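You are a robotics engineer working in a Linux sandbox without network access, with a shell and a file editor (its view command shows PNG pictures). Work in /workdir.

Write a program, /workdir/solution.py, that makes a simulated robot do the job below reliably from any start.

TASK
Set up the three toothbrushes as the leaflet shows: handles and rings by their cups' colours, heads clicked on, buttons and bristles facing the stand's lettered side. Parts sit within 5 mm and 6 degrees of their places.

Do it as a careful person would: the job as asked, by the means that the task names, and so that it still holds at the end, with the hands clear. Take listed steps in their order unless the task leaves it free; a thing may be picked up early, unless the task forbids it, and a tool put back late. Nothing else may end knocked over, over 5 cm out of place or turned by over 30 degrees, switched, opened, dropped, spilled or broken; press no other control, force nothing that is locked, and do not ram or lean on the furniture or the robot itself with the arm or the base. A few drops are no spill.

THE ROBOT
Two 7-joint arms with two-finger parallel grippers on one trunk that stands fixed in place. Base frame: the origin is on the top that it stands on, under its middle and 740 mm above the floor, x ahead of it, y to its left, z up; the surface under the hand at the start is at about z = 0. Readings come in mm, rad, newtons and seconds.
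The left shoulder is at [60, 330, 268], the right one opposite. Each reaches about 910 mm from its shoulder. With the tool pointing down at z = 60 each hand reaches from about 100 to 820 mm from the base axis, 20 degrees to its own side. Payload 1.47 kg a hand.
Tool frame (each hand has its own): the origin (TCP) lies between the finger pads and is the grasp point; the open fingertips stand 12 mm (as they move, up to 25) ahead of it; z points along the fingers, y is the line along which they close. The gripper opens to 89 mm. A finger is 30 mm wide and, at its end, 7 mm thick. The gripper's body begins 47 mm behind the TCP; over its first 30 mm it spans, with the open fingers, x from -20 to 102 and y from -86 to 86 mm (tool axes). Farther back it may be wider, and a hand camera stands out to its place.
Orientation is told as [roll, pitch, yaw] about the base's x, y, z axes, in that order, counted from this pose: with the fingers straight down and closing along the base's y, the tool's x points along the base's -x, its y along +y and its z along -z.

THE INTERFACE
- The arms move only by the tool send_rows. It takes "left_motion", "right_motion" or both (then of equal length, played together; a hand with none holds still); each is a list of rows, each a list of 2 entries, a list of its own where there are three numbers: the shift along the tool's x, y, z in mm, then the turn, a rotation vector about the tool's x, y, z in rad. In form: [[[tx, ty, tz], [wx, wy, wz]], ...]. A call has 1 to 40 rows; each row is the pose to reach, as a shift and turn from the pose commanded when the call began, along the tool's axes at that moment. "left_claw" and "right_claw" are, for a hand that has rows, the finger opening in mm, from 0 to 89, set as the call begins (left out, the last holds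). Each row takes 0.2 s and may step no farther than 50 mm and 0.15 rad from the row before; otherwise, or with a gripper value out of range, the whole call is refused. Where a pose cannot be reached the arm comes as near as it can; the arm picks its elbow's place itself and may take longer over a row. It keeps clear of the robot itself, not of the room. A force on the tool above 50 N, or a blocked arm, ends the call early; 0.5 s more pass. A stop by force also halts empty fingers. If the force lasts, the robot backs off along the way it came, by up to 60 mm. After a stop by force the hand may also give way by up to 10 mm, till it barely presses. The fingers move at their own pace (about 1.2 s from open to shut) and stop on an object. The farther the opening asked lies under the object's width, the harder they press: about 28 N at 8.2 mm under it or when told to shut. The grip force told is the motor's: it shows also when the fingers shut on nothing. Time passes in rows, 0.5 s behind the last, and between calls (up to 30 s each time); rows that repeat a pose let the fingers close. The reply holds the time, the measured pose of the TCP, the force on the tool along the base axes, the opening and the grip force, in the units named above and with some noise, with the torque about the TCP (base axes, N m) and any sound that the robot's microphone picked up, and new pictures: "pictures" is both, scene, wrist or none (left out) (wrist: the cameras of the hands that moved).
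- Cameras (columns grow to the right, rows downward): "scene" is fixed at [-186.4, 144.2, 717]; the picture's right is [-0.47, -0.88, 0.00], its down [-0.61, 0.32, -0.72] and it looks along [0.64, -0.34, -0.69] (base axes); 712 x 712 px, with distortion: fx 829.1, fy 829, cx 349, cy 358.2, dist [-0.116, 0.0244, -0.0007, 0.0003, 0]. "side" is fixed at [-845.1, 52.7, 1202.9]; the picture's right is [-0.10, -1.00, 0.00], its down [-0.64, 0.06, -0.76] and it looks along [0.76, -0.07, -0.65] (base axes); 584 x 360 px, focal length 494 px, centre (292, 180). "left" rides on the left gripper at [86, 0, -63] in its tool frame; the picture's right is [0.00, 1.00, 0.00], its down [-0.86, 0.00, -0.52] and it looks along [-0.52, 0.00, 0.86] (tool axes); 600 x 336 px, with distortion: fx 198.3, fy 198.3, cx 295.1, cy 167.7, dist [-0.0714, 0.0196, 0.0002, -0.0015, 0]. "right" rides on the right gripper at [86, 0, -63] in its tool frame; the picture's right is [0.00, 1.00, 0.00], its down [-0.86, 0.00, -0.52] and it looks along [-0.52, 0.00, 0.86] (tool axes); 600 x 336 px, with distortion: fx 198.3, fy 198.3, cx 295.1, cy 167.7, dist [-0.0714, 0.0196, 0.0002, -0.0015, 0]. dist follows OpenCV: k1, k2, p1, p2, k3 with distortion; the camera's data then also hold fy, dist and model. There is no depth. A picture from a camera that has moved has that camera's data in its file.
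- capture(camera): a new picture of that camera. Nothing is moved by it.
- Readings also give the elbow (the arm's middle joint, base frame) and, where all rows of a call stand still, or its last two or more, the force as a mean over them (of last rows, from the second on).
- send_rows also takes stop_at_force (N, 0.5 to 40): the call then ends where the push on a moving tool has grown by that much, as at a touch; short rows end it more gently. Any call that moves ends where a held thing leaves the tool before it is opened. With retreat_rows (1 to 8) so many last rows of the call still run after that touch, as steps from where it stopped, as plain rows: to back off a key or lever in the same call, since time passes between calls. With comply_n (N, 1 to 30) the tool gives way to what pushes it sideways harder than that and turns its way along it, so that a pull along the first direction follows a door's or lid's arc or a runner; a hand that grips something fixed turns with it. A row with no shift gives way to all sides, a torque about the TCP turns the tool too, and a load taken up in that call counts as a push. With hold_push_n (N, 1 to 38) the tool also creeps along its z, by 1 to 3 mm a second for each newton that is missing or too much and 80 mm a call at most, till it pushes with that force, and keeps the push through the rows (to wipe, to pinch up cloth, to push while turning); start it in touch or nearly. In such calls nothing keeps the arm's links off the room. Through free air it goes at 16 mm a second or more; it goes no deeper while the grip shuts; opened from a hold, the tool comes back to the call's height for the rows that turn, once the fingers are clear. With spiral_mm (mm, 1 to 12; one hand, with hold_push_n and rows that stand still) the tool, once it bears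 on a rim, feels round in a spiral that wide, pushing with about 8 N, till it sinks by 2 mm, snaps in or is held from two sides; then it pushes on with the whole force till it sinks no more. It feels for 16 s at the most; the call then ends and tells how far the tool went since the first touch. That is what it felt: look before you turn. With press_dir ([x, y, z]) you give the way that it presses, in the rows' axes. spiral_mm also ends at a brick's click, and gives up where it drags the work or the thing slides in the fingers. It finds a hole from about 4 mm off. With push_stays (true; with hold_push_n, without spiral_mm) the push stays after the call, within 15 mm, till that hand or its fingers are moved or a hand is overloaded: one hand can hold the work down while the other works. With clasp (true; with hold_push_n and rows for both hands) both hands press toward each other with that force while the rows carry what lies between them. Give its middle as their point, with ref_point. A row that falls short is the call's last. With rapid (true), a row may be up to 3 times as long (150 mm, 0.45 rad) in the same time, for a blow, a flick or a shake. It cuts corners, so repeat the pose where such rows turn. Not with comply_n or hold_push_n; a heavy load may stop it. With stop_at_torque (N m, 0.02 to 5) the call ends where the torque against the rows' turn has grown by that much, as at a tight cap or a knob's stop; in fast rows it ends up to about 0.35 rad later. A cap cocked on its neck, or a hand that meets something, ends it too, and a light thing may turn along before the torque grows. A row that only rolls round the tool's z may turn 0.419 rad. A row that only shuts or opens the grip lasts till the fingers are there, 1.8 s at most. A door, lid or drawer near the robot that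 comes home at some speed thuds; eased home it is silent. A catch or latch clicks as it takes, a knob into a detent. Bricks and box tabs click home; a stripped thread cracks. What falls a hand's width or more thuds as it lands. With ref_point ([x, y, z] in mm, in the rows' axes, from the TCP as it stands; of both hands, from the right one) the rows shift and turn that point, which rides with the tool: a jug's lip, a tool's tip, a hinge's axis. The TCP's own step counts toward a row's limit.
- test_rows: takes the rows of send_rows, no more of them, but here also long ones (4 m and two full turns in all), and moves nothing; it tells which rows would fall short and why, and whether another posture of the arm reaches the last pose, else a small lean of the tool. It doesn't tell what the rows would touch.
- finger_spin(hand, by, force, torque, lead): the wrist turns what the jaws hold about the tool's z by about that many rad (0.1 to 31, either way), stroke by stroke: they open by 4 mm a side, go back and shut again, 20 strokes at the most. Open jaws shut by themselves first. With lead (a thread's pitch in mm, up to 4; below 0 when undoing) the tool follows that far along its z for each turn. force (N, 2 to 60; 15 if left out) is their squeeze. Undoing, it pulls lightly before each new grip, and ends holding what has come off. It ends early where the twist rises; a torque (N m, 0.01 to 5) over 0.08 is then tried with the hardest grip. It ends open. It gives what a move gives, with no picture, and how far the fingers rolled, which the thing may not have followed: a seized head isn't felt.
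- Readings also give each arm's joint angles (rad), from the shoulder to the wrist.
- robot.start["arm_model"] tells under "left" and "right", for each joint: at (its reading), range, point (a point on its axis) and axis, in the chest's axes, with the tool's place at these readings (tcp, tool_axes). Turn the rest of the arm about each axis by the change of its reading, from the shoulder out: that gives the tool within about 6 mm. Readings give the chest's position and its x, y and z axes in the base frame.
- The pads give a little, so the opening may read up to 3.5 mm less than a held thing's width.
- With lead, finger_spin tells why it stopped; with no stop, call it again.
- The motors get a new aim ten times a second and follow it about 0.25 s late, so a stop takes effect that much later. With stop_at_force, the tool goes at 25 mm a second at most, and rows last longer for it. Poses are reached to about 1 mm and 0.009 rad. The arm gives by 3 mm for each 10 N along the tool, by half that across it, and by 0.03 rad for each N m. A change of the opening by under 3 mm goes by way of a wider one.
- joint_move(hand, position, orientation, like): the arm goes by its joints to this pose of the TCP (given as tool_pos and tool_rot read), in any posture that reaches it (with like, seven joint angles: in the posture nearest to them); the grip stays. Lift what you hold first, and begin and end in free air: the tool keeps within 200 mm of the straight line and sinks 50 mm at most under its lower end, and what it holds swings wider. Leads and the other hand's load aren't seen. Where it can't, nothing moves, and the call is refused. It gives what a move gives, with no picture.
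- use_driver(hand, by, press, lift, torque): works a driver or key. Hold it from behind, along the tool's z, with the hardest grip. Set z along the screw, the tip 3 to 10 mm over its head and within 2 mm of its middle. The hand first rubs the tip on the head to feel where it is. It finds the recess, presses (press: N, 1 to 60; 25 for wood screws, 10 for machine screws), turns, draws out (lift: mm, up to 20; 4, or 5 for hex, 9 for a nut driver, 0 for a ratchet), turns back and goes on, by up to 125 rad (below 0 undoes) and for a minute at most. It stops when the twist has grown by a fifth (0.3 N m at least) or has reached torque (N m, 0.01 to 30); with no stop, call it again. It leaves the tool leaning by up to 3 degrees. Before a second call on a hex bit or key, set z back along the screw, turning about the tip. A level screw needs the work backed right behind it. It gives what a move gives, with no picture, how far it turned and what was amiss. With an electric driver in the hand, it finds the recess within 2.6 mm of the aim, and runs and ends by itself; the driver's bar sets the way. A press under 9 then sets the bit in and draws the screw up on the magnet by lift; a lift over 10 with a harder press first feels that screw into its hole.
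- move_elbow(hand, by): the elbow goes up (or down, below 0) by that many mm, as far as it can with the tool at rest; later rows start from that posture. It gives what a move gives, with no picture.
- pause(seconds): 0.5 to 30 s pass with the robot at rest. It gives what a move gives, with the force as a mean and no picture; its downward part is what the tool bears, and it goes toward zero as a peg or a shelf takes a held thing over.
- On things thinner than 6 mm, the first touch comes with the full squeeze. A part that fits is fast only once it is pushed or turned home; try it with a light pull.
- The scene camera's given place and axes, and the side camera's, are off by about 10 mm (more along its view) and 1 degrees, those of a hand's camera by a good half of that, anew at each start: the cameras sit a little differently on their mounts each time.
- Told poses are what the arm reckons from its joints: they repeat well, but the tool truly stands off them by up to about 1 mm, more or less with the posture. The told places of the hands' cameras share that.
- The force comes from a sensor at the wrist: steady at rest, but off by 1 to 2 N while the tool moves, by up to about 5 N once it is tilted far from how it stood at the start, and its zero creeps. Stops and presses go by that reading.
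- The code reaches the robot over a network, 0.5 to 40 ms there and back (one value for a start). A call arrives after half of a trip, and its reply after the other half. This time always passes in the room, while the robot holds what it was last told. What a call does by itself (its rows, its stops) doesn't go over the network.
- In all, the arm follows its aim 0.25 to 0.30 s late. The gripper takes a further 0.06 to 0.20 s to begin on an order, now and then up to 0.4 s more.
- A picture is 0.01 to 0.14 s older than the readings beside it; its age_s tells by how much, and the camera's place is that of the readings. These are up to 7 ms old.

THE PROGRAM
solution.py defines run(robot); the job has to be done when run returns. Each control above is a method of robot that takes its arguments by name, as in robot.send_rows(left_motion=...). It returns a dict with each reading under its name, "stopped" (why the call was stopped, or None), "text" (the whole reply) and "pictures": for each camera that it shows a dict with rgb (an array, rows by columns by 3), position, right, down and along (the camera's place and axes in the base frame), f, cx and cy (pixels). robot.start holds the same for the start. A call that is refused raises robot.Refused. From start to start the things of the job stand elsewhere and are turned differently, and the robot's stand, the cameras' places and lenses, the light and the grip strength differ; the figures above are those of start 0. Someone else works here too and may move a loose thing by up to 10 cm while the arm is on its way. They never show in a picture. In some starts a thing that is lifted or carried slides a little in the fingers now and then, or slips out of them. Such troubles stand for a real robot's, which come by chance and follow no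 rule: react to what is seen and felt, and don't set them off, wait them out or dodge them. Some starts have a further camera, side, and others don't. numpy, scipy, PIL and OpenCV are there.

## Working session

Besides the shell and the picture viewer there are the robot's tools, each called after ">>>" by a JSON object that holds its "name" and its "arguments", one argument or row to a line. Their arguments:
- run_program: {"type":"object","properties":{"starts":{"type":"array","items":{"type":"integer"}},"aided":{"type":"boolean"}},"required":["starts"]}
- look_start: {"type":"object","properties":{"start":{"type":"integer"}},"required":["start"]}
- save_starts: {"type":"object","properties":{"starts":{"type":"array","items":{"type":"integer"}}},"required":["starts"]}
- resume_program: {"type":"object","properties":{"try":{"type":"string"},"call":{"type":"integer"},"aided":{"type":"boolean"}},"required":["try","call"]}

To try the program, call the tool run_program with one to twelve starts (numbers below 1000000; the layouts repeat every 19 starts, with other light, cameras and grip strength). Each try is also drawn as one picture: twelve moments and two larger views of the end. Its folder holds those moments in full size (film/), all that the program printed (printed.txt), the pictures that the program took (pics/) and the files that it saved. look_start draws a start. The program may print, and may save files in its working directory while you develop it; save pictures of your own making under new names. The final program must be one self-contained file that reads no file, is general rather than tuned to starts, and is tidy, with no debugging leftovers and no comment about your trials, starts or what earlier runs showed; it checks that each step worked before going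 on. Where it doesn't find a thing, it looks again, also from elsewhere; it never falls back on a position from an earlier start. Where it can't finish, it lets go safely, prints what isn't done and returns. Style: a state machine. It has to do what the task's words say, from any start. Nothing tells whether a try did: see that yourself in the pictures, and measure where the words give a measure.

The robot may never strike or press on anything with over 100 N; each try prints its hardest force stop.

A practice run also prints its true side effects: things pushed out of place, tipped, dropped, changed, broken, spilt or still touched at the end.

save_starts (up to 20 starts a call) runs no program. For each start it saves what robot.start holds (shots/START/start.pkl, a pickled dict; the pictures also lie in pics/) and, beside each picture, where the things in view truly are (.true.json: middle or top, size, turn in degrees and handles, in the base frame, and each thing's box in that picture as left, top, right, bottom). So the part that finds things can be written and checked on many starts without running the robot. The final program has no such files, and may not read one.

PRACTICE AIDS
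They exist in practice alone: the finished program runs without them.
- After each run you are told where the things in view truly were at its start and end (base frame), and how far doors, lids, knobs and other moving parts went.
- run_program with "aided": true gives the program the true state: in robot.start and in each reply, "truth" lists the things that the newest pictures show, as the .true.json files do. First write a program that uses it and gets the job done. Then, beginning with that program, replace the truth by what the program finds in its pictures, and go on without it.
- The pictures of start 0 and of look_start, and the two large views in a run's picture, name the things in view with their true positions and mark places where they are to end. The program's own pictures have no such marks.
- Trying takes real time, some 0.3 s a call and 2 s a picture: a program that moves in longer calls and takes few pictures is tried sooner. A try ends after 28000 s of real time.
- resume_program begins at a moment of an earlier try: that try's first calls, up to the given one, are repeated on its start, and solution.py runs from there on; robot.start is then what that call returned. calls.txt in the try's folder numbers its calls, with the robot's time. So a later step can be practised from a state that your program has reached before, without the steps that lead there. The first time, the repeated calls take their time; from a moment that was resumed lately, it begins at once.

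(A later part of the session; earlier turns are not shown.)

```bash
cd /workdir; ls dev; wc -l dev/p*.py solution.py; ls runs | tail -30
```

```text
build.py
ed.py
geo.py
lay.py
lib0.py
m1.py
m2.py
m3.py
m4.py
m5.py
m6.py
m7.py
mk.sh
mont.py
off.py
p1_geometry.py
p2_view.py
p3_body.py
p4_arm.py
p5_things.py
p6_bench.py
p7_job.py
pics.py
shim.py
solution_033.py
sum.sh
t1.py
t10.py
t11.py
t12.py
t13.py
t14.py
t15.py
t16.py
t2.py
t3.py
t4.py
t5.py
t6.py
t7.py
t8.py
t9.py
x1.py
x2.py
x3.py
x4.py
yawerr.py
yaws.py
   110 dev/p1_geometry.py
   201 dev/p2_view.py
    87 dev/p3_body.py
   310 dev/p4_arm.py
   372 dev/p5_things.py
   352 dev/p6_bench.py
   564 dev/p7_job.py
    11 dev/pics.py
  1996 solution.py
  4003 total
032_start48
033_start100
033_start101
033_start102
033_start103
033_start104
033_start106
033_start107
033_start108
033_start109
033_start110
033_start111
034_start100
034_start101
034_start119
034_start124
034_start138
034_start143
035_start150
035_start151
035_start152
035_start153
035_start154
035_start155
035_start156
035_start157
035_start158
035_start159
035_start160
035_start162
```

```bash
cd /workdir; cat dev/p7_job.py
```

```text
# ----------------------------------------------------------------------------
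# The job
# ----------------------------------------------------------------------------

HIGH, PARKED = 335.0, 300.0     # TCP heights for looking round and for waiting
OPEN = 89.0
HOVER = 65.0                    # from a grasp up to where the hand looks at the part
LIFT = 45.0
ABOVE_SEAT = 16.0               # from where a part enters its seat up to where the hand looks at both
FEELS = 1.4 * np.array([(0, 0, 0), (1, 0, 0), (-1, 0, 0), (0, 1, 0), (0, -1, 0)])    # offsets tried on a rim
HANDLE_SQUARE, BRUSH_SQUARE = rad(2.5), rad(4.5)     # a part that is turned farther is corrected
MOST_ADJUSTED = rad(20.0)       # a handle that is turned farther is lifted out and put in anew
EASING = rad(1.0)               # by so much more after each correction
MOST_MISSES, MOST_TRIES, MOST_TROUBLES = 3, 24, 40


class State(Enum):
    SURVEY = auto()       # map the bench and find the stand
    CALIBRATE = auto()    # measure the hand cameras on the stand, and find the parts
    CHOOSE = auto()       # take up the next step of the leaflet
    SEARCH = auto()       # look for a part whose place isn't known
    LOCATE = auto()       # measure it from near by
    PICK = auto()
    NUDGE = auto()        # push a fallen part that can't be got hold of out into the open
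    CARRY = auto()        # take it to high above its place, and see whether it has slid
    PLACE = auto()
    INSPECT = auto()      # see whether it sits as it should
    ADJUST = auto()       # turn it square where it sits, and press a head that hasn't clicked
    RECOVER = auto()
    FINISH = auto()
    END = auto()


def first(results):
    return next((result for result in results if result), None)


class Job:
    """Sets up the toothbrushes. Each state is the method of its name, which returns the next state."""

    def __init__(self, robot):
        self.arms = [Arm(robot, "left"), Arm(robot, "right")]
        mast = [Rod((-30, 0, 0), (-60, 0, 600), 55), drum(Pose(), 48, 80),
                block(Pose(), (-135, -38, 78), (66, 38, 104))]
        cameras = [Rod(picture["position"], picture["position"] - 60 * np.array(picture["along"]), 50)
                   for name, picture in robot.start["pictures"].items() if name in ("scene", "side")]
        self.bench = Bench([arm.column() for arm in self.arms], mast + cameras)
        self.views = []
        self.part = None
        self.setting_down = False     # the part is to be stood on the bench, to be taken anew
        self.unreviewed = list(self.bench.heads.values())
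        self.failed_grasps, self.pushed_from = [], []
        self.troubles = 0

    def run(self):
        state = State.SURVEY
        while state is not State.END:
            try:
                state = getattr(self, state.name.lower())()
            except Exception as trouble:    # whatever goes wrong, the run ends in FINISH
                print(f"{state.name.lower()}{f' ({self.part.name})' if self.part else ''}: {trouble}")
                self.troubles += 1
                state = State.RECOVER if self.troubles < MOST_TROUBLES else State.FINISH

    # Getting about

    def other(self, arm):
        return self.arms[arm is self.arms[0]]

    def workers(self):
        return [arm for arm in self.arms if arm.calibrated]

    def solids(self, arm, but=(), parked=False):
        """All that the arm keeps clear of; with parked, the other arm counts as out of the way."""
        other = self.other(arm)
        return self.bench.solids(but) + other.solids(self.parking(other)[0] if parked else other.pose)

    def travel(self, arm, goal, gap=None, then=()):
        """Moves to goal if there is a clear way."""
        way = arm.route(goal, self.solids(arm), gap or arm.gap, then)
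        if not way:
            return False
        self.other(arm).try_anew()
        try:
            if arm.load:
                arm.follow(way, in_free_air=True)
                arm.touch(goal, 6)      # the load may have slid down
            else:
                arm.follow(way + stretch(way[-1], goal, 35.0), gap, in_free_air=True)
        except Bump:
            arm.missed += [goal, *then]
            raise
        return True

    def parking(self, arm):
        """Poses in which the arm can wait, those clear of the other arm's work first."""
        work = [self.other(arm).shoulder] + [thing.pose.p for thing in (self.bench.stand, self.part)
                                             if thing and thing.pose]
        lanes = [Rod(a * FLAT, b * FLAT, 0) for a, b in itertools.combinations_with_replacement(work, 2)]
        outward = np.sign(arm.shoulder[1] - self.other(arm).shoulder[1])
        poses = [arm.easy_pose(arm.shoulder * FLAT + radius * level(outward * rad(degrees)) + PARKED * UP, roll)
                 for degrees in range(-70, 131, 10) for radius in (210, 270, 330, 390) for roll in (2, 0, -2)]
        clear = arm.clearance(poses, self.bench.furniture(), OPEN).min(0) > 15
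        poses = [arm.pose, *itertools.compress(poses, clear)]
        p, R = stacked(poses)
        corners = np.array([p, p + 60 * R[..., 0], posture(arm.shoulder, p, R)[0]]) * FLAT
        fingers, camera, elbow = np.min([lane.distance(corners) for lane in lanes], 0)
        room = np.minimum(np.minimum(fingers, camera), 340) + np.minimum(elbow, 280) / 2
        ways = [norm(pose.p - arm.pose.p) + 100 * apart(pose, arm.pose)[1] for pose in poses]
        return [poses[k] for k in np.argsort(0.04 * np.array(ways) - room)]

    def park(self, arm):
        """Takes the arm out of the other's way; where it can't go straight there, it first draws back."""
        for _ in range(0 if arm.hemmed_in else 3):
            if any(pose is arm.pose or self.travel(arm, pose) for pose in self.parking(arm)[:24]):
                return
            arm.draw_back(self.solids(arm))
        arm.hemmed_in = True

    def use(self, arm):
        self.park(self.other(arm))
        self.arm = arm
        return arm

    def costs(self, arm, poses, solids, gap, least=2.0):
        """How awkward each tool pose is; inf for those out of reach or too near to something."""
        strain, room = arm.strain(poses), arm.clearance(poses, solids, gap).min(0)
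        crowding = np.maximum(260 - norm((stacked(poses)[0] - self.other(arm).shoulder) * FLAT), 0) / 130
        costs = strain ** 2 + np.maximum(15 - room, 0) / 15 + crowding
        costs += 2 * np.sum(separations(poses, arm.missed) < 40, 0)
        return np.where((strain < 1.05) & (room > least), costs, np.inf)

    def map_room(self, rack_height):
        self.bench.map_room(self.views, rack_height)
        for arm in self.arms:
            arm.walls = self.bench.walls[:3]

    def look_round(self, arm, place, heights):
        """Views in three directions from above the place."""
        views = []
        for roll in np.copysign(2, arm.roll) * np.array([1, 0, -1]):
            if any(self.travel(arm, arm.easy_pose((*place[:2], z), roll), OPEN) for z in heights):
                views.append(arm.look())
        return views

    def lookouts(self, skip=0):
        """Views from above where the hand is, then from above other places; so many are left for the end."""
        here, spots = self.arm.pose.p, lattice((230, 460), (0, -280, 280, -560, 560), (0,))
        spots = sorted(spots[self.bench.top.distance(spots) < -100], key=lambda spot: norm(spot - here))
        lookouts = [(self.arm, here)]
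        for spot in spots:
            arm = min(self.workers() or self.arms, key=lambda arm: abs(norm(spot - arm.shoulder) - 480))
            lookouts.append((arm, spot))
        for arm, spot in lookouts[skip:] + lookouts[:skip]:
            yield self.look_round(arm if spot is here else self.use(arm), spot, (260, 300, HIGH))

    def go_to_look(self, point, heading, gap):
        """Brings a hand above the point, its camera looking as nearly along heading as it can; false if none can."""
        ways = lattice(rad(np.arange(-180, 180, 20)), rad(np.array([0, -15, 15, -30, 30])), (0, 50, 90))
        poses = [Pose(point + (HOVER + min(away, 50)) * UP - 2 * max(away - 50, 0) * level(heading + off),
                      aim(heading + off, lean)) for off, lean, away in ways]
        options = []
        for arm in self.workers():
            costs = self.costs(arm, poses, self.solids(arm, parked=True), gap, ROOM)
            costs += ways ** 2 @ (1.0, 1.0, 1e-4) + 0.3 * (arm is not self.arm)
            best = [*cheapest(costs, 8), *np.argmin(costs.reshape(-1, 15), 1) + np.arange(0, len(costs), 15)]
            options += [(costs[k], arm, poses[k]) for k in set(best)]
        return any(self.travel(self.use(arm), pose, gap) for arm, pose in ranked(options))

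    def glances(self):
        """A view from where the hand is, then views from a little farther back, from either side and from ahead."""
        arm, here = self.arm, self.arm.command
        yield arm.look()
        for step in ((-55, 0, 0), (-100, 0, 0), (0, 60, 0), (0, -60, 0), (50, 0, 0)):
            pose = here.shifted(turn(0, 0, heading_of(here)) @ step)
            if np.isfinite(self.costs(arm, [pose], self.solids(arm), arm.gap, ROOM)[0]) and self.travel(arm, pose):
                yield arm.look()

    def sight(self, part):
        """Measures a loose part that the hand is above; if it isn't there, looks whether it is near by."""
        views = []
        for view in itertools.islice(self.glances(), 3):
            if self.bench.confirm(part, view):
                return True
            views.append(view)
        part.forget()
        self.bench.find(part, views)
        return False

    # Choosing grasps

    def handiest(self, part, poses):
        """Those of the lying poses from which a hand can best stand the part up."""
        grasps = [tips_at(part.middle(pose) - 12 * UP, bearing(pose.axis) + side, rad(lean), part.WIDTH)
                  for pose in poses for side, lean in ((0, -42), (np.pi, 42))]
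        costs = [self.costs(arm, grasps, self.bench.solids([part]), part.OPENING) for arm in self.workers()]
        return [poses[k] for k in cheapest(np.min(costs, 0).reshape(-1, 2).min(1), 20)] or poses

    def targets(self, part):
        """The poses that the part may be brought to; what can't be stood up is first laid where there is room."""
        spins = rad(np.arange(0, 360, 20))
        if self.setting_down:
            spots = self.bench.free_spots(part)
            standing = [upright(spot + part.LET_GO * UP, spin) for spot in spots for spin in spins]
            lying = [part.resting(Pose(spot - part.height / 2 * level(spin), aim(spin, np.pi / 2)))
                     for spot in spots for spin in spins[::2]]
            return standing + self.handiest(part, lying)
        seat = self.bench.seat(part)
        return [seat.spun(spin) for spin in spins] if isinstance(part, Ring) else [seat]

    def placings(self, arm, grip, targets, solids):
        """Cost and tool pose for each target that the part can be brought to when held so, the best first."""
        poses = [target @ grip.inverse() for target in targets]
        costs = self.costs(arm, poses, solids, self.part.OPENING)
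        costs += [abs(wrap(heading_of(pose) - self.bench.stand.pose.yaw - np.pi / 2)) / 10 for pose in poses]
        costs += [norm(target.p - arm.pose.p) / 1500 * self.setting_down + 2 * target.tilt for target in targets]
        flat = np.where([target.tilt > 1 for target in targets], costs, np.inf)
        return [(costs[k], poses[k]) for k in dict.fromkeys(cheapest(costs, 6) + cheapest(flat, 4))]

    def holds(self, part):
        """The arms and ways to hold the part with which it can be put in place, the best first."""
        ways, penalties = zip(*part.grasps())
        poses, targets, options = [part.grasp(*way) for way in ways], self.targets(part), []
        penalties = penalties + np.sum(separations(poses, self.failed_grasps) < 27, 0)
        for arm in self.workers():
            solids = self.solids(arm, [part], parked=True)
            costs = self.costs(arm, poses, solids, part.OPENING) + penalties + 0.2 * (arm is not self.arm)
            for k in cheapest(costs, 16):
                for cost, _ in self.placings(arm, poses[k].inverse() @ part.pose, targets, solids)[:1]:
                    options.append((costs[k] + cost, arm, ways[k]))
        return ranked(options)

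    def can_carry(self, part, grasp):
        """Whether the hand, which is above the part, would have a way on from there with it."""
        laden, solids = copy.copy(self.arm), self.solids(self.arm, [part])
        laden.load, laden.grip = part, grasp.inverse() @ part.pose
        return any(laden.route(pose.shifted(self.rise()), solids, part.OPENING, [pose])
                   for _, pose in self.placings(laden, laden.grip, self.targets(part), solids))

    def hover_over(self, part):
        """Brings a hand above the part; returns the way in which it is to hold it, if there is one.
        What lies, or can't be taken straight to its place, is to be set down on the way."""
        for self.setting_down in (True,) if part.lying else (False, True):
            for arm, way in self.holds(part):
                grasp = part.grasp(*way)
                if self.travel(self.use(arm), grasp.shifted(HOVER * UP), part.OPENING, [grasp]):
                    if part.at_seat or self.can_carry(part, grasp):
                        return way
        return None

    def strokes(self, part):
        """The arms, first poses and shifts with which shut fingers can push the part into the open, the best first."""
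        turns = lattice(rad(np.arange(0, 360, 30)), rad(np.array([0, -25, 25, -45, 45])))
        pushes = [(shift, cost + more, point) for shift, cost in self.bench.ways_out(part)
                  for point, more in part.contacts(unit(shift))]
        options = []
        for arm in self.workers():
            solids = self.solids(arm, [part], parked=True)
            for shift, cost, point in pushes:
                starts = [tips_at(point, heading, lean, 0) for heading, lean in turns]
                costs = cost + self.costs(arm, starts, solids + [part], 0, 0.5) + np.abs(turns[:, 1])
                costs += sum(norm((point - tried) * FLAT) < 20 for tried in self.pushed_from)
                for k in cheapest(costs, 2):
                    on = [starts[k].shifted(share * shift) for share in (0.25, 0.5, 0.75, 1)]
                    options.append((costs[k] + self.costs(arm, on, solids, 0, 0.5).max(), arm, starts[k], shift))
        return ranked(options)

    def grab(self, part, way):
        """Closes the hand, which is above the part, on it; false if it isn't seen where it was."""
        arm, expected = self.arm, part.grasp(*way)
        self.failed_grasps.append(expected)
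        part.misses += 1
        if not self.sight(part) or not part.measured:
            return False
        grasp = part.grasp(*way)
        shift, angle = apart(grasp, expected)
        if shift > 10 or angle > rad(12) or not self.travel(arm, grasp.shifted(HOVER * UP)):
            return False
        if arm.touch(grasp, 5) and arm.pose.p[2] > grasp.p[2] + 3:
            raise Trouble("the fingers met something on the way down")
        arm.set_gap(0)
        if abs(arm.gap - part.WIDTH) > 6:
            raise Trouble("the fingers didn't close on it")
        self.failed_grasps.pop()
        arm.take(part)
        return True

    # Putting in place

    def check_grip(self, view):
        """Measures how the part sits in the fingers, where it may have slid."""
        arm, part = self.arm, self.part
        held = view.tool @ arm.grip
        pivot = min(held.local(view.tool.p)[2], part.height - 4)
        fits = [measure(part, held, [view], (*GRIPPED, part.TWIST), part.faced, pivot)]
        fits += [measure(part, held.shifted(-slid * UP), [view], (*SLID, part.TWIST), part.faced, pivot)
                 for slid in range(0, part.SLIDE + 1, 5)]
        pose, agrees = max(fits, key=lambda found: found[1] + 0.15 * (found is fits[0]))
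        if agrees > AGREES:
            arm.grip = view.tool.inverse() @ pose
        loose = agrees < 0.3 or pose.local(view.tool.p)[2] > part.HOLD + 15
        if loose and isinstance(part, Head) and not self.setting_down:
            raise Trouble("it hangs too loosely in the fingers to be pressed on")

    def sight_both(self):
        """Measures the held part and, from here or near by, its seat."""
        views = self.glances()
        view = next(views)
        self.check_grip(view)
        if self.setting_down or any(self.bench.track_seat(self.part, view) for view in itertools.chain([view], views)):
            return
        self.bench.handles[self.part.colour].done = False
        raise Trouble("its place isn't in sight")

    def push_home(self, goal):
        """Lowers the part, feeling round where it meets a rim, and clicks a head on; true if it went all the way."""
        arm, part = self.arm, self.part
        if self.setting_down:
            return arm.touch(goal.shifted(-35 * UP), 3, 1.5)
        for feel in FEELS @ turn(0, 0, heading_of(goal)).T:
            aim_at = goal.shifted(feel)
            if feel.any():
                arm.glide(Pose((*aim_at.p[:2], arm.pose.p[2] + 5), goal.R))
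            arm.touch(aim_at.shifted(-part.SINK * UP), part.FEEL, 1.5)
            if arm.pose.p[2] < goal.p[2] + part.HOME:
                break
        else:
            return False
        return self.click(aim_at) if isinstance(part, Head) else True

    def click(self, goal):
        """Presses the held head down; true if it snaps on or bears on the handle."""
        for depth in (8, 13):
            reply = self.arm.press(goal.shifted(-depth * UP), 26)
            self.part.clicked = "snap" in reply["text"]
            if self.part.clicked or depth == 13 and self.arm.pose.p[2] > goal.p[2] - 9:
                self.part.at_seat = True
                self.part.presses += 1
                return True
        return False

    def rise(self):
        """From the part's place up to where the hand looks at both."""
        return (ABOVE_SEAT + (0 if self.setting_down else self.part.ENTRY)) * UP

    def approach(self, rise):
        """Brings the held part above a place for it; returns the tool's pose for that place."""
        placings = self.placings(self.arm, self.arm.grip, self.targets(self.part), self.solids(self.arm))
        return first(self.travel(self.arm, pose.shifted(rise), then=[pose]) and pose for _, pose in placings)

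    # States

    def survey(self):
        for arm in self.arms:
            self.views += self.look_round(arm, arm.pose.p, [HIGH])
        for views in itertools.chain([[]], self.lookouts()):
            self.views += views
            self.map_room(FULL_RACK)
            if self.bench.find_stand(self.views) and self.bench.leaflet:
                break
        return State.CALIBRATE if self.bench.stand.pose else State.FINISH

    def calibrate(self):
        bench = self.bench
        arms = sorted(self.arms, key=lambda arm: abs(norm(bench.stand.pose.p - arm.shoulder) - 500))
        for arm in arms * 2:
            if arm.calibrated:
                continue
            self.use(arm)
            reach = (bench.stand.pose.p - arm.shoulder) * FLAT
            place = arm.shoulder + unit(reach) * np.clip(norm(reach), 290, 580)
            views = self.look_round(arm, place, (140, 180, 220, 260, 300))
            if self.travel(arm, Pose((*arm.pose.p[:2], 280), arm.command.R)):
                views.append(arm.look())
            if bench.calibrate(arm, views, bool(self.workers())):
                self.views += views
                bench.stand.face_lettering([view for view in self.views if view.arm.calibrated])
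            elif not self.workers():
                bench.find_stand(views)
        if not self.workers():
            raise Trouble("the views of the stand don't agree")
        self.arm = self.arm if self.arm.calibrated else self.workers()[0]
        self.views = [view for view in self.views if view.arm.calibrated]
        self.map_room(BARE_RACK)
        for part in bench.parts:
            bench.find(part, self.views, [False])
        bench.lower_head_rack()
        return State.CHOOSE

    def choose(self):
        """Finds what is missing; then goes by the leaflet: all handles, all rings, all heads, a last look."""
        parts = [part for part in self.bench.parts if not part.done]
        stuck = {part.colour for part in parts if part.tries >= MOST_TRIES}
        parts = sorted((part for part in parts if part.colour not in stuck), key=lambda part: bool(part.pose))
        if parts:
            self.part = parts[0]
            self.part.tries += 1
            return State.INSPECT if self.part.at_seat else State.LOCATE if self.part.pose else State.SEARCH
        self.unreviewed = [head for head in self.unreviewed if head.colour not in stuck]
        if self.unreviewed:
            self.part = self.unreviewed.pop()
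            return State.INSPECT
        return State.FINISH

    def search(self):
        for views in self.lookouts(len(self.part.decoys)):
            if self.bench.find(self.part, views):
                return State.CHOOSE
        self.part.tries += MOST_TRIES // 3
        self.part.at_seat, self.part.decoys = self.bench.handles[self.part.colour].done, []
        raise Trouble("not found")

    def locate(self):
        part = self.part
        for side in rad(np.array([0, 120, 240, 60, 180])):
            ahead = bearing(part.pose.axis) if part.lying else part.pose.yaw
            point = part.middle(part.pose) + 20 * UP if part.lying else part.grasp(0, 0, part.HOLD).p
            if part.measured or not self.go_to_look(point, ahead + np.pi / 2 + side, part.OPENING):
                break
            if not self.sight(part):
                return State.CHOOSE
        if part.views:
            return State.PICK if part.measured else State.NUDGE
        part.misses += 1
        if part.misses > 1:
            part.forget()
        raise Trouble("no hand can look at it")

    def pick(self):
        part = self.part
        way = (part.misses < MOST_MISSES or self.bench.racked(part)) and self.hover_over(part)
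        if not way:
            return State.NUDGE
        lift = LIFT / 3 if part.lying else LIFT
        if not self.grab(part, way):
            return State.CHOOSE
        part.presses = 0
        self.arm.glide(self.arm.command.shifted(lift * UP), 12)
        return State.CARRY if part.SLIDE and not self.setting_down else State.PLACE

    def nudge(self):
        part = self.part
        part.misses = 0
        for arm, start, shift in [] if self.bench.racked(part) else self.strokes(part)[:30]:
            if self.travel(self.use(arm), start.shifted(HOVER * UP), 0, [start, start.shifted(shift)]):
                self.pushed_from.append(start((0, 0, fingertip(0))))
                part.lose_sight()
                if arm.touch(start.shifted(-2 * UP), 3, 2.5):
                    arm.glide(arm.command.shifted(UP))
                arm.shove(shift)
                arm.glide(arm.command.shifted(HOVER * UP), 15)
                return State.CHOOSE
        part.views = []
        part.tries += MOST_TRIES // 8
        raise Trouble("no hand can get at it")

    def carry(self):
        if self.approach(self.rise() + self.part.SLIDE * UP):
            self.check_grip(self.arm.look())
        return State.PLACE

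    def place(self):
        arm, part, rise = self.arm, self.part, self.rise()
        for _ in range(4):
            goal = self.approach(rise)
            if not goal:
                raise Trouble("there is no way to its place")
            expected = goal @ arm.grip
            self.sight_both()
            target = min(self.targets(part), key=lambda target: np.dot(apart(target, expected), (1, 100)))
            shift, angle = apart(target @ arm.grip.inverse(), goal)
            goal = target @ arm.grip.inverse()
            if shift > 20 or angle > rad(10) or not self.travel(arm, goal.shifted(rise)):
                continue
            if self.push_home(goal):
                arm.release(target.shifted(-part.LET_GO * UP) if self.setting_down and target.tilt < 1 else target)
                part.at_seat = not self.setting_down
                part.faced *= part.at_seat
                arm.glide(arm.command.shifted(HOVER * UP), 15)
                return State.INSPECT if part.at_seat else State.CHOOSE
            arm.glide(goal.shifted(rise), 8)
        raise Trouble("it doesn't go into its place")

    def inspect(self):
        part, bench = self.part, self.bench
        part.done, handle = False, bench.handles[part.colour]
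        point = bench.seat(part)((0, 0, max(part.HOLD, 26)))
        if not self.go_to_look(point, bench.stand.pose.yaw + np.pi / 2, part.OPENING):
            raise Trouble("no hand can look at it")
        view = next(filter(bench.track_stand, self.glances()), None)
        if not view:
            raise Trouble("the stand isn't in sight")
        part.at_seat = bench.check_seat(part, view)
        if not part.at_seat:
            return State.CHOOSE
        askew = max(abs(bench.askew(part)), abs(bench.askew(handle))) - EASING * min(part.corrections, 3)
        if isinstance(part, Ring):
            handle.done &= askew < BRUSH_SQUARE
        elif part is handle and (not part.faced or askew > MOST_ADJUSTED):
            part.at_seat = False
        elif askew > HANDLE_SQUARE if part is handle else askew > BRUSH_SQUARE or not part.clicked:
            return State.ADJUST
        part.done = part.at_seat
        return State.CHOOSE

    def adjust(self):
        part, bench = self.part, self.bench
        lag = wrap(bench.handles[part.colour].pose.yaw - part.pose.yaw) * part.clicked    # these two turn as one
        part.corrections += 1
        way = self.hover_over(part)
        if way and self.grab(part, way):
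            arm = self.arm
            held = arm.pose @ arm.grip
            target = held.spun(wrap(bench.stand.pose.yaw - held.yaw) - lag / 2)
            arm.glide(target @ arm.grip.inverse(), 5)
            if isinstance(part, Head) and not part.clicked:
                self.click(Pose(target.p * FLAT + part.SEAT * UP, target.R) @ arm.grip.inverse())
            arm.release(target)
            arm.glide(arm.command.shifted(HOVER * UP), 15)
        return State.CHOOSE

    def recover(self):
        arm, part = self.arm, self.part
        arm.call("pause", seconds=3)
        if isinstance(arm.load, Head) and not part.presses and not self.setting_down:
            self.bench.rings[part.colour].done = False
        if arm.holding and part.at_seat:
            arm.release(self.bench.seat(part))
            part.at_seat = True
        if arm.holding:
            self.setting_down = True
            arm.draw_back(self.solids(arm))
            self.park(self.other(arm))
            return State.PLACE
        if arm.load:
            arm.lose()
            part.at_seat = norm((arm.pose(arm.grip.p) - self.bench.seat(part).p) * FLAT) < 25
        if arm.gap < OPEN / 2:
            arm.set_gap(part.OPENING if part else OPEN)
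        arm.draw_back(self.solids(arm))
        if not self.bench.stand.pose:
            return State.SURVEY
        return State.CHOOSE if part else State.CALIBRATE

    def finish(self):
        arm = self.arm
        try:
            if arm.holding:
                arm.touch(Pose(arm.pose.p * FLAT, arm.command.R), 4)
                arm.release(arm.pose @ arm.grip)
                arm.glide(arm.command.shifted(HOVER * UP), 15)
            self.park(arm)
        except Exception as trouble:
            print(f"finish: {trouble}")
        missing = [part.name for part in self.bench.parts if not part.done]
        print(f"Not done: {', '.join(missing)}." if missing else "The three toothbrushes are set up.")
        return State.END


def run(robot):
    Job(robot).run()
```

```bash
cd /workdir; cat dev/p3_body.py dev/p4_arm.py
```

```text
# ----------------------------------------------------------------------------
# The robot's own shape, and things to keep clear of
# ----------------------------------------------------------------------------

UPPER_ARM, FOREARM, FOREARM_BEND = 297.7, 351.2, rad(12.75)
WRIST_OFFSET, WRIST_TO_TCP = 76.0, 247.0
FOREARM_RADII = np.linspace(105, 75, 6)     # from the elbow to the wrist
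# Gripper body, camera with its bracket, and wrist, as corners of boxes in the tool frame.
HAND_BOXES = [((-22, -50, -77), (22, 50, -47)), ((-40, -60, -150), (40, 60, -70)),
              ((40, -10, -135), (80, 10, -80)), ((70, -22, -100), (104, 22, -50)),
              ((-46, -46, -285), (46, 46, -150))]


def fingertip(gap):
    """How far the fingertips stand ahead of the TCP; they swing on links of 55 mm."""
    return np.sqrt(55 ** 2 - (gap / 2 - 9) ** 2) - 29.9


def finger_boxes(gap):
    """Pads, finger backs, knuckles and links of both fingers, in the tool frame."""
    tip, half = fingertip(gap), gap / 2
    boxes = [((-15, half, tip - 40), (15, half + 7, tip)),
             ((-15, half + 4, tip - 50), (15, half + 16, tip - 16)),
             ((-18, half + 4, tip - 66), (18, half + 32, tip - 44)),
             ((-12, half + 4, -85), (12, half + 41, tip - 66))]
    return boxes + [((low[0], -high[1], low[2]), (high[0], -low[1], high[2])) for low, high in boxes]


def box_points(low, high, spacing):
    return lattice(*[np.linspace(a, b, int((b - a) / spacing) + 2) for a, b in zip(low, high)])


def hand_points(gap):
    return np.concatenate([box_points(*box, 16) for box in finger_boxes(gap)]
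                          + [box_points(*box, 28) for box in HAND_BOXES])


def posture(shoulder, p, R):
    """The elbow, wrist, wrist bend and last joint's angle of the arm for tool poses, with the elbow up."""
    axis = R[..., 2]
    hub = p - WRIST_TO_TCP * axis
    side = outward = level(bearing(hub - shoulder))
    for _ in range(5):
        wrist = hub - WRIST_OFFSET * side
        span = norm(wrist - shoulder)[..., None]
        along = (wrist - shoulder) / span
        across = unit(np.cross(UP, along))
        run = (UPPER_ARM ** 2 - FOREARM ** 2 + span ** 2) / (2 * span)
        elbow = shoulder + run * along + np.sqrt(np.maximum(UPPER_ARM ** 2 - run ** 2, 0)) * np.cross(along, across)
        forearm = unit(wrist - elbow)
        forearm = forearm * np.cos(FOREARM_BEND) + np.cross(across, forearm) * np.sin(FOREARM_BEND)
        side = forearm - axis * np.sum(forearm * axis, -1, keepdims=True)
        bend = norm(side) * np.sign(np.sum(side * outward, -1))
        side = unit(side) * np.sign(bend)[..., None]
    roll = -np.arctan2(np.sum(side * R[..., 1], -1), np.sum(side * R[..., 0], -1))
    return elbow, wrist, bend, roll


class Block:
    """A convex solid, given by the outward normals of its faces and their distances from the origin."""

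    def __init__(self, normals, offsets):
        self.normals, self.offsets = np.array(normals, float), np.array(offsets, float)

    def distance(self, points):
        return np.maximum.reduce([points @ normal - offset for normal, offset in zip(self.normals, self.offsets)])


def block(pose, low, high):
    normals = np.concatenate([pose.R.T, -pose.R.T])
    return Block(normals, np.concatenate([high, np.negative(low)]) + normals @ pose.p)


def drum(pose, radius, height):
    normals = np.concatenate([level(rad(np.arange(0, 360, 30))), [UP, -UP]])
    return Block(normals, np.append(np.full(12, radius), (height, 0)) + normals @ pose.p)


class Rod:
    def __init__(self, a, b, radius):
        self.a, self.along, self.radius = np.array(a, float), np.subtract(b, a), radius

    def distance(self, points):
        share = np.clip((points - self.a) @ self.along / max(self.along @ self.along, 1e-9), 0, 1)
        return norm(points - self.a - share[..., None] * self.along) - self.radius


# ----------------------------------------------------------------------------
# Moving an arm
# ----------------------------------------------------------------------------

CEILING = 345.0       # the TCP stays under this height
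ROOM = 12.0           # clearance kept on the way
CARRIED = 75.0        # a carried part stays so high over the bench
DRAWN_BACK = 65.0     # a hand that is in trouble goes back by so much
ELBOW_STRAY = 75.0    # the elbow is raised again where it has swung farther than this
NEAR_WALL = 200.0     # with the elbow so near to a wall, the arm goes in short legs
ROW_TURN, LEG_ROWS, CALL_ROWS = 0.135, 8, 36
MOST_REFUSALS = 60    # so many ways are asked about in vain before an arm counts as unable to move


class Trouble(Exception):
    """A step didn't go as planned."""


class Bump(Trouble):
    """The arm ran into something, or didn't get where it was sent."""


def heading_of(pose):
    return bearing(pose.R[:, 1]) - np.pi / 2


def rotation_vector(R):
    return Rotation.from_matrix(R).as_rotvec()


def stretch(a, b, step, spin=None, bulge=0.0):
    """Poses from a (left out) to b, turning by spin about the vertical and bowed sideways by bulge."""
    headings = heading_of(a), heading_of(b)
    spin = wrap(headings[1] - headings[0]) if spin is None else spin
    leans = [rotation_vector(aim(h).T @ pose.R) for h, pose in zip(headings, (a, b))]
    side = bulge * unit(np.cross(UP, b.p - a.p))
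    count = max(np.hypot(norm(b.p - a.p), np.pi * bulge) / step, (abs(spin) + norm(leans[1] - leans[0])) / ROW_TURN)
    return [Pose(a.p + s * (b.p - a.p) + np.sin(np.pi * s) * side,
                 aim(headings[0] + s * spin) @ turn(*leans[0] + s * (leans[1] - leans[0])))
            for s in np.linspace(0, 1, int(count) + 2)[1:]]


def apart(a, b):
    """The distance between two poses, and the angle between them."""
    return norm(a.p - b.p), norm(rotation_vector(a.R.T @ b.R))


def stacked(poses):
    return np.array([pose.p for pose in poses]), np.array([pose.R for pose in poses])


def separations(poses, marks):
    """For each mark and pose: how far apart they are, with a turn by 1 degree counting as 1 mm."""
    p, R = stacked(poses)
    return np.reshape([norm(p - mark.p) + 40 * norm((R - mark.R).reshape(-1, 9)) for mark in marks], (-1, len(poses)))


def cheapest(costs, count):
    return [k for k in np.argsort(costs)[:count] if np.isfinite(costs[k])]


def ranked(options):
    """The options without the cost that each begins with, the cheapest first."""
    return [options[k][1:] for k in cheapest([option[0] for option in options], None)]


class Arm:
    """One arm with its hand and hand camera."""

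    def __init__(self, robot, name):
        self.robot, self.name = robot, name
        model = robot.start["arm_model"][name]
        self.shoulder = np.add(robot.start["chest position"], model["point"][0])
        self.roll_sign = np.sign(np.dot(model["axis"][6], model["tool_axes"][2]))
        self.mount, self.calibrated, self.balance = Pose(), False, np.ones(3)
        self.load = self.grip = None
        self.walls = []                    # the upright ones, that behind the bench first
        self.bumps, self.missed = [], []   # where it bumped, and where it was going then
        self.refused, self.hemmed_in = [], False    # these hold till an arm moves
        self.read(robot.start)
        self.command = self.pose

    def read(self, reply):
        def value(key):
            return np.array(reply[f"{self.name}_{key}"], float)

        self.pose = Pose(value("tool_pos"), Rotation.from_euler("xyz", value("tool_rot")).as_matrix() @ TOOL_DOWN)
        self.gap, self.elbow = float(value("finger_gap")), value("elbow")
        self.roll = value("joint angles")[6] * self.roll_sign

    @property
    def holding(self):
        return self.load is not None and self.gap > 3

    def carried(self):
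        """Points round the load in the tool frame, with a little room for it to slide."""
        return self.grip(self.load.hull(10)) if self.load else np.zeros((0, 3))

    def try_anew(self):
        self.refused, self.hemmed_in = [], False

    def call(self, control, **arguments):
        self.try_anew()
        try:
            reply = getattr(self.robot, control)(**arguments)
        except self.robot.Refused as refusal:
            raise Trouble(f"{control} was refused: {refusal}") from refusal
        self.read(reply)
        return reply

    def rows(self, poses):
        rows, last = [], np.zeros(3)
        for pose in poses:
            short = rotation_vector(self.command.R.T @ pose.R)
            last = min((short, short - 2 * np.pi * unit(short)), key=lambda vector: norm(vector - last))
            rows.append([self.command.local(pose.p).tolist(), last.tolist()])
        return {f"{self.name}_motion": rows}

    def send(self, poses, gap=None, pressing=False, **options):
        """One call; raises Trouble where it ends early, but for a touch that was asked for."""
        if gap is not None:
            options[f"{self.name}_claw"] = float(gap)
        reply = self.call("send_rows", **self.rows(poses), **options)
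        stopped, goal = reply["stopped"], poses[-1]
        miss = np.concatenate([goal.local(self.pose.p), rotation_vector(goal.R.T @ self.pose.R)])
        short = not pressing and (norm(miss[:3]) > 6 or norm(miss[3:]) > 0.06)
        self.command = self.pose if stopped or short else goal.nudged(miss * (0.0 if pressing else 0.25))
        if stopped and "as was asked" not in stopped:
            raise (Bump if "blocked" in stopped or "limit" in stopped else Trouble)(stopped)
        if self.load and not self.holding:
            raise Trouble("it slipped out of the fingers")
        if "thud" in reply["text"]:
            raise Trouble("something fell")
        if short and not stopped:
            raise Bump(f"the {self.name} hand fell short of its aim")
        return reply

    def follow(self, poses, gap=None, in_free_air=False):
        """Moves along the poses; where it bumps, it notes the place and backs off the way it came."""
        way, sent = [self.command] + poses, 0
        try:
            while sent < len(poses):
                cramped = in_free_air and any(wall.distance(self.elbow) < NEAR_WALL for wall in self.walls)
                leg = poses[sent:sent + (3 if cramped else LEG_ROWS)]
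                self.send(leg, gap)
                sent += len(leg)
                stray = norm(self.elbow - posture(self.shoulder, self.pose.p, self.pose.R)[0])
                if in_free_air and stray > ELBOW_STRAY / (1 + cramped):
                    self.call("move_elbow", hand=self.name, by=200)
        except Bump:
            here = np.argmin(separations(way, [self.pose]))
            self.bumps.append(way[min(here + 1, len(poses))])
            for pose in way[max(here - 3, 0):here][::-1]:
                self.send(stretch(self.command, pose, 15.0))
            raise

    def glide(self, goal, step=25.0, gap=None):
        self.follow(stretch(self.command, goal, step) + [goal], gap)

    def touch(self, goal, force, step=5.0):
        """Goes slowly toward goal; true if the force grew by so much before it got there."""
        step = max(step, norm(goal.p - self.command.p) / CALL_ROWS)
        return bool(self.send(stretch(self.command, goal, step), stop_at_force=force)["stopped"])

    def press(self, goal, force):
        return self.send(stretch(self.command, goal, 1.5), pressing=True, stop_at_force=force)

    def shove(self, shift):
        """Moves sideways with a light force, giving way to what gets under the fingers."""
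        self.send(stretch(self.command, self.command.shifted(shift), 3.0), pressing=True, stop_at_force=15, comply_n=6)
        self.command = self.pose

    def set_gap(self, gap):
        self.send([self.command] * (3 + int(abs(gap - self.gap) / 14)), gap, pressing=True)

    def take(self, part):
        """Notes that the fingers have closed on the part."""
        self.load, self.grip = part, part.settled(self.pose.inverse() @ part.pose)
        part.lose_sight()
        part.held = True

    def lose(self):
        """Notes that the hand no longer holds its part."""
        part, self.load = self.load, None
        part.held = False
        return part

    def release(self, pose):
        part = self.lose()
        part.pose = pose
        self.glide(Pose((*self.command.p[:2], self.pose.p[2]), self.command.R))
        self.set_gap(part.OPENING)

    def look(self):
        return View(self.send([self.command], pictures="wrist")["pictures"][self.name], self)

    def reaches(self, poses):
        """Whether the robot says that it can follow these poses; notes the first that it can't get to."""
        if len(self.refused) > MOST_REFUSALS:
            return False
        poses = poses[::-1 - (len(poses) - 1) // 40][::-1]
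        text = self.robot.test_rows(**self.rows(poses))["text"]
        if "every row is in reach" in text:
            return True
        row = re.search(r"row (\d+)", text)
        self.refused.append(poses[int(row[1]) - 1 if row else -1])
        return False

    def easy_pose(self, p, roll):
        """The tool pointing down at p, with the last joint at this angle."""
        return Pose(p, aim(bearing(p - self.shoulder) + np.pi - roll))

    def strain(self, poses):
        """For each pose: 0 where the arm is at ease, 1 or more where it hardly gets there."""
        elbow, wrist, bend, roll = posture(self.shoulder, *stacked(poses))
        span = wrist - self.shoulder
        return np.max([(250 - norm(span)) / 65, (norm(span) - 560) / 75, (170 - norm(span[:, :2])) / 70,
                       (0.4 - bend) / 0.4, (np.abs(roll) - 2.3) / 0.95, np.zeros_like(roll),
                       *((250 - wall.distance(elbow)) / 70 for wall in self.walls[:1])], 0)

    def solids(self, pose):
        """The room that this arm takes up with its tool at pose."""
        elbow, wrist, _, _ = posture(self.shoulder, pose.p, pose.R)
        elbow = self.elbow if pose is self.pose else elbow
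        return [self.column(85), Rod(self.shoulder, elbow, 75), Rod(elbow, wrist, 65),
                Rod(pose((0, 0, -250)), pose((0, 0, -50)), 75), Rod(pose((0, 0, -80)), pose((80, 0, -80)), 40)]

    def column(self, radius=65):
        return Rod(self.shoulder * FLAT, self.shoulder, radius)

    def clearance(self, poses, solids, gap, laden=False):
        """For each solid and pose: how far the hand and the links, and with laden the load, stay from it."""
        p, R = stacked(poses)
        points = np.concatenate([hand_points(gap), *[self.carried()] * laden]) @ R.transpose(0, 2, 1) + p[:, None]
        elbow, wrist, _, _ = posture(self.shoulder, p, R)
        links = elbow[:, None] + np.linspace(0, 1, 6)[:, None] * (wrist - elbow)[:, None]
        return np.array([self.column().distance(points).min(1)]
                        + [np.minimum(solid.distance(points).min(1), (solid.distance(links) - FOREARM_RADII).min(1))
                           for solid in solids])

    def spins(self, goal):
        """The turns about the vertical that lead to goal without passing the last joint's stop."""
        short = wrap(heading_of(goal) - heading_of(self.command))
        rolls = posture(self.shoulder, *stacked([self.command] + stretch(self.command, goal, 60.0)))[3]
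        end = self.roll + np.sum(wrap(np.diff(rolls))) + wrap(rolls[0] - self.roll)
        around_spin = short + 2 * np.pi * np.sign(end)
        return [short] if abs(end) < np.pi else [short, around_spin] if abs(end) < np.pi + 0.06 else [around_spin]

    def ways(self, goal):
        """Ways up and across to above goal, the lowest and straightest first, but last those that carry low."""
        start, step = self.command, 30.0 if self.load else 45.0
        lowest = ends = max(start.p[2], goal.p[2])
        far = norm((goal.p - start.p) * FLAT) > 40
        if self.load and far:
            lowest = max(lowest, *(pose.p[2] - pose(self.carried())[:, 2].min() + CARRIED for pose in (start, goal)))
        heights = {*np.arange(lowest, CEILING - 15, 35), max(CEILING, lowest), ends}
        shapes = sorted(itertools.product(heights, (0, 70, -70, 150, -150) if far else (0,)),
                        key=lambda shape: shape[0] + 0.6 * abs(shape[1]) + 2 * CEILING * (shape[0] < lowest))
        for stepwise, spin, (height, bulge) in itertools.product((False, True), self.spins(goal), shapes):
            a, b = (Pose((*pose.p[:2], height), pose.R) for pose in (start, goal))
            if stepwise:    # the hand turns on the spot, halfway along
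                middle = (a.p + b.p) / 2 + bulge * unit(np.cross(UP, b.p - a.p))
                before, after = Pose(middle, a.R), Pose(middle, b.R)
                across = stretch(a, before, step) + stretch(before, after, step, spin) + stretch(after, b, step)
            else:
                across = stretch(a, b, step, spin, bulge)
            yield stretch(start, a, step) + across

    def clear_ways(self, goal, solids, gap):
        """The ways that keep clear of the solids: first those that leave room for the load to slide down,
        then those with some room to spare, then the tight ones."""
        start, low, tight = self.command, [], []
        slide = self.load.SLIDE * (norm((goal.p - start.p) * FLAT) > 110) if self.load else 0
        first, last = self.clearance([start, goal], solids, gap, True).T[..., None]
        strain = max(1.0, self.strain([start, goal]).max() + 0.05)
        for way in self.ways(goal) if last.min() > 1 else ():
            poses = way + stretch(way[-1], goal, 30.0)
            bumps = separations([start] + poses, self.bumps + self.refused)
            if self.strain(poses).max() > strain or np.any(bumps < np.minimum(bumps[:, :1] - 2, 30)):
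                continue
            p, room = stacked(poses)[0], self.clearance(poses, solids, gap, True) + 2
            wanted = np.minimum(first + norm(p - start.p) / 10, last + norm(p - goal.p) / 10)
            sunk = [pose.shifted(-slide * UP) for pose in way if pose.p[2] > way[-1].p[2] - 1]
            if not np.all(room > np.minimum(wanted, ROOM)):
                tight += [way] * bool(np.all(room > np.minimum(np.minimum(first, last), ROOM / 2)))
            elif slide and self.clearance(sunk, solids, gap, True).min() < 0:
                low.append(way)
            else:
                yield way
        yield from low + tight

    def route(self, goal, solids, gap, then=()):
        """A clear way to above goal, from where goal and the poses in then are in reach."""
        ways = itertools.islice(self.clear_ways(goal, solids, max(gap, self.gap)), 3)
        return next((way for way in ways if self.reaches(way + stretch(way[-1], goal, 30.0) + list(then))), None)

    def draw_back(self, solids):
        """Goes a little way up or aside, to where there is more room."""
        options = []
        for step in DRAWN_BACK * unit(lattice((-1, 0, 1), (-1, 0, 1), (0.05, 1))):
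            poses = [self.command.shifted(share * step) for share in np.linspace(0, 1, 6)]
            room, strain = self.clearance(poses, solids, self.gap, True), self.strain(poses)
            if np.all(room > np.minimum(room[:, :1] - 2, ROOM)) and strain.max() < max(1.0, strain[0] + 0.05):
                options.append((-min(room[:, -1].min(), 50) - step[2] / 3, poses[-1]))
        for goal, in ranked(options):
            if goal.p[2] < CEILING and self.reaches([goal]):
                self.touch(goal, 8)
                break
```

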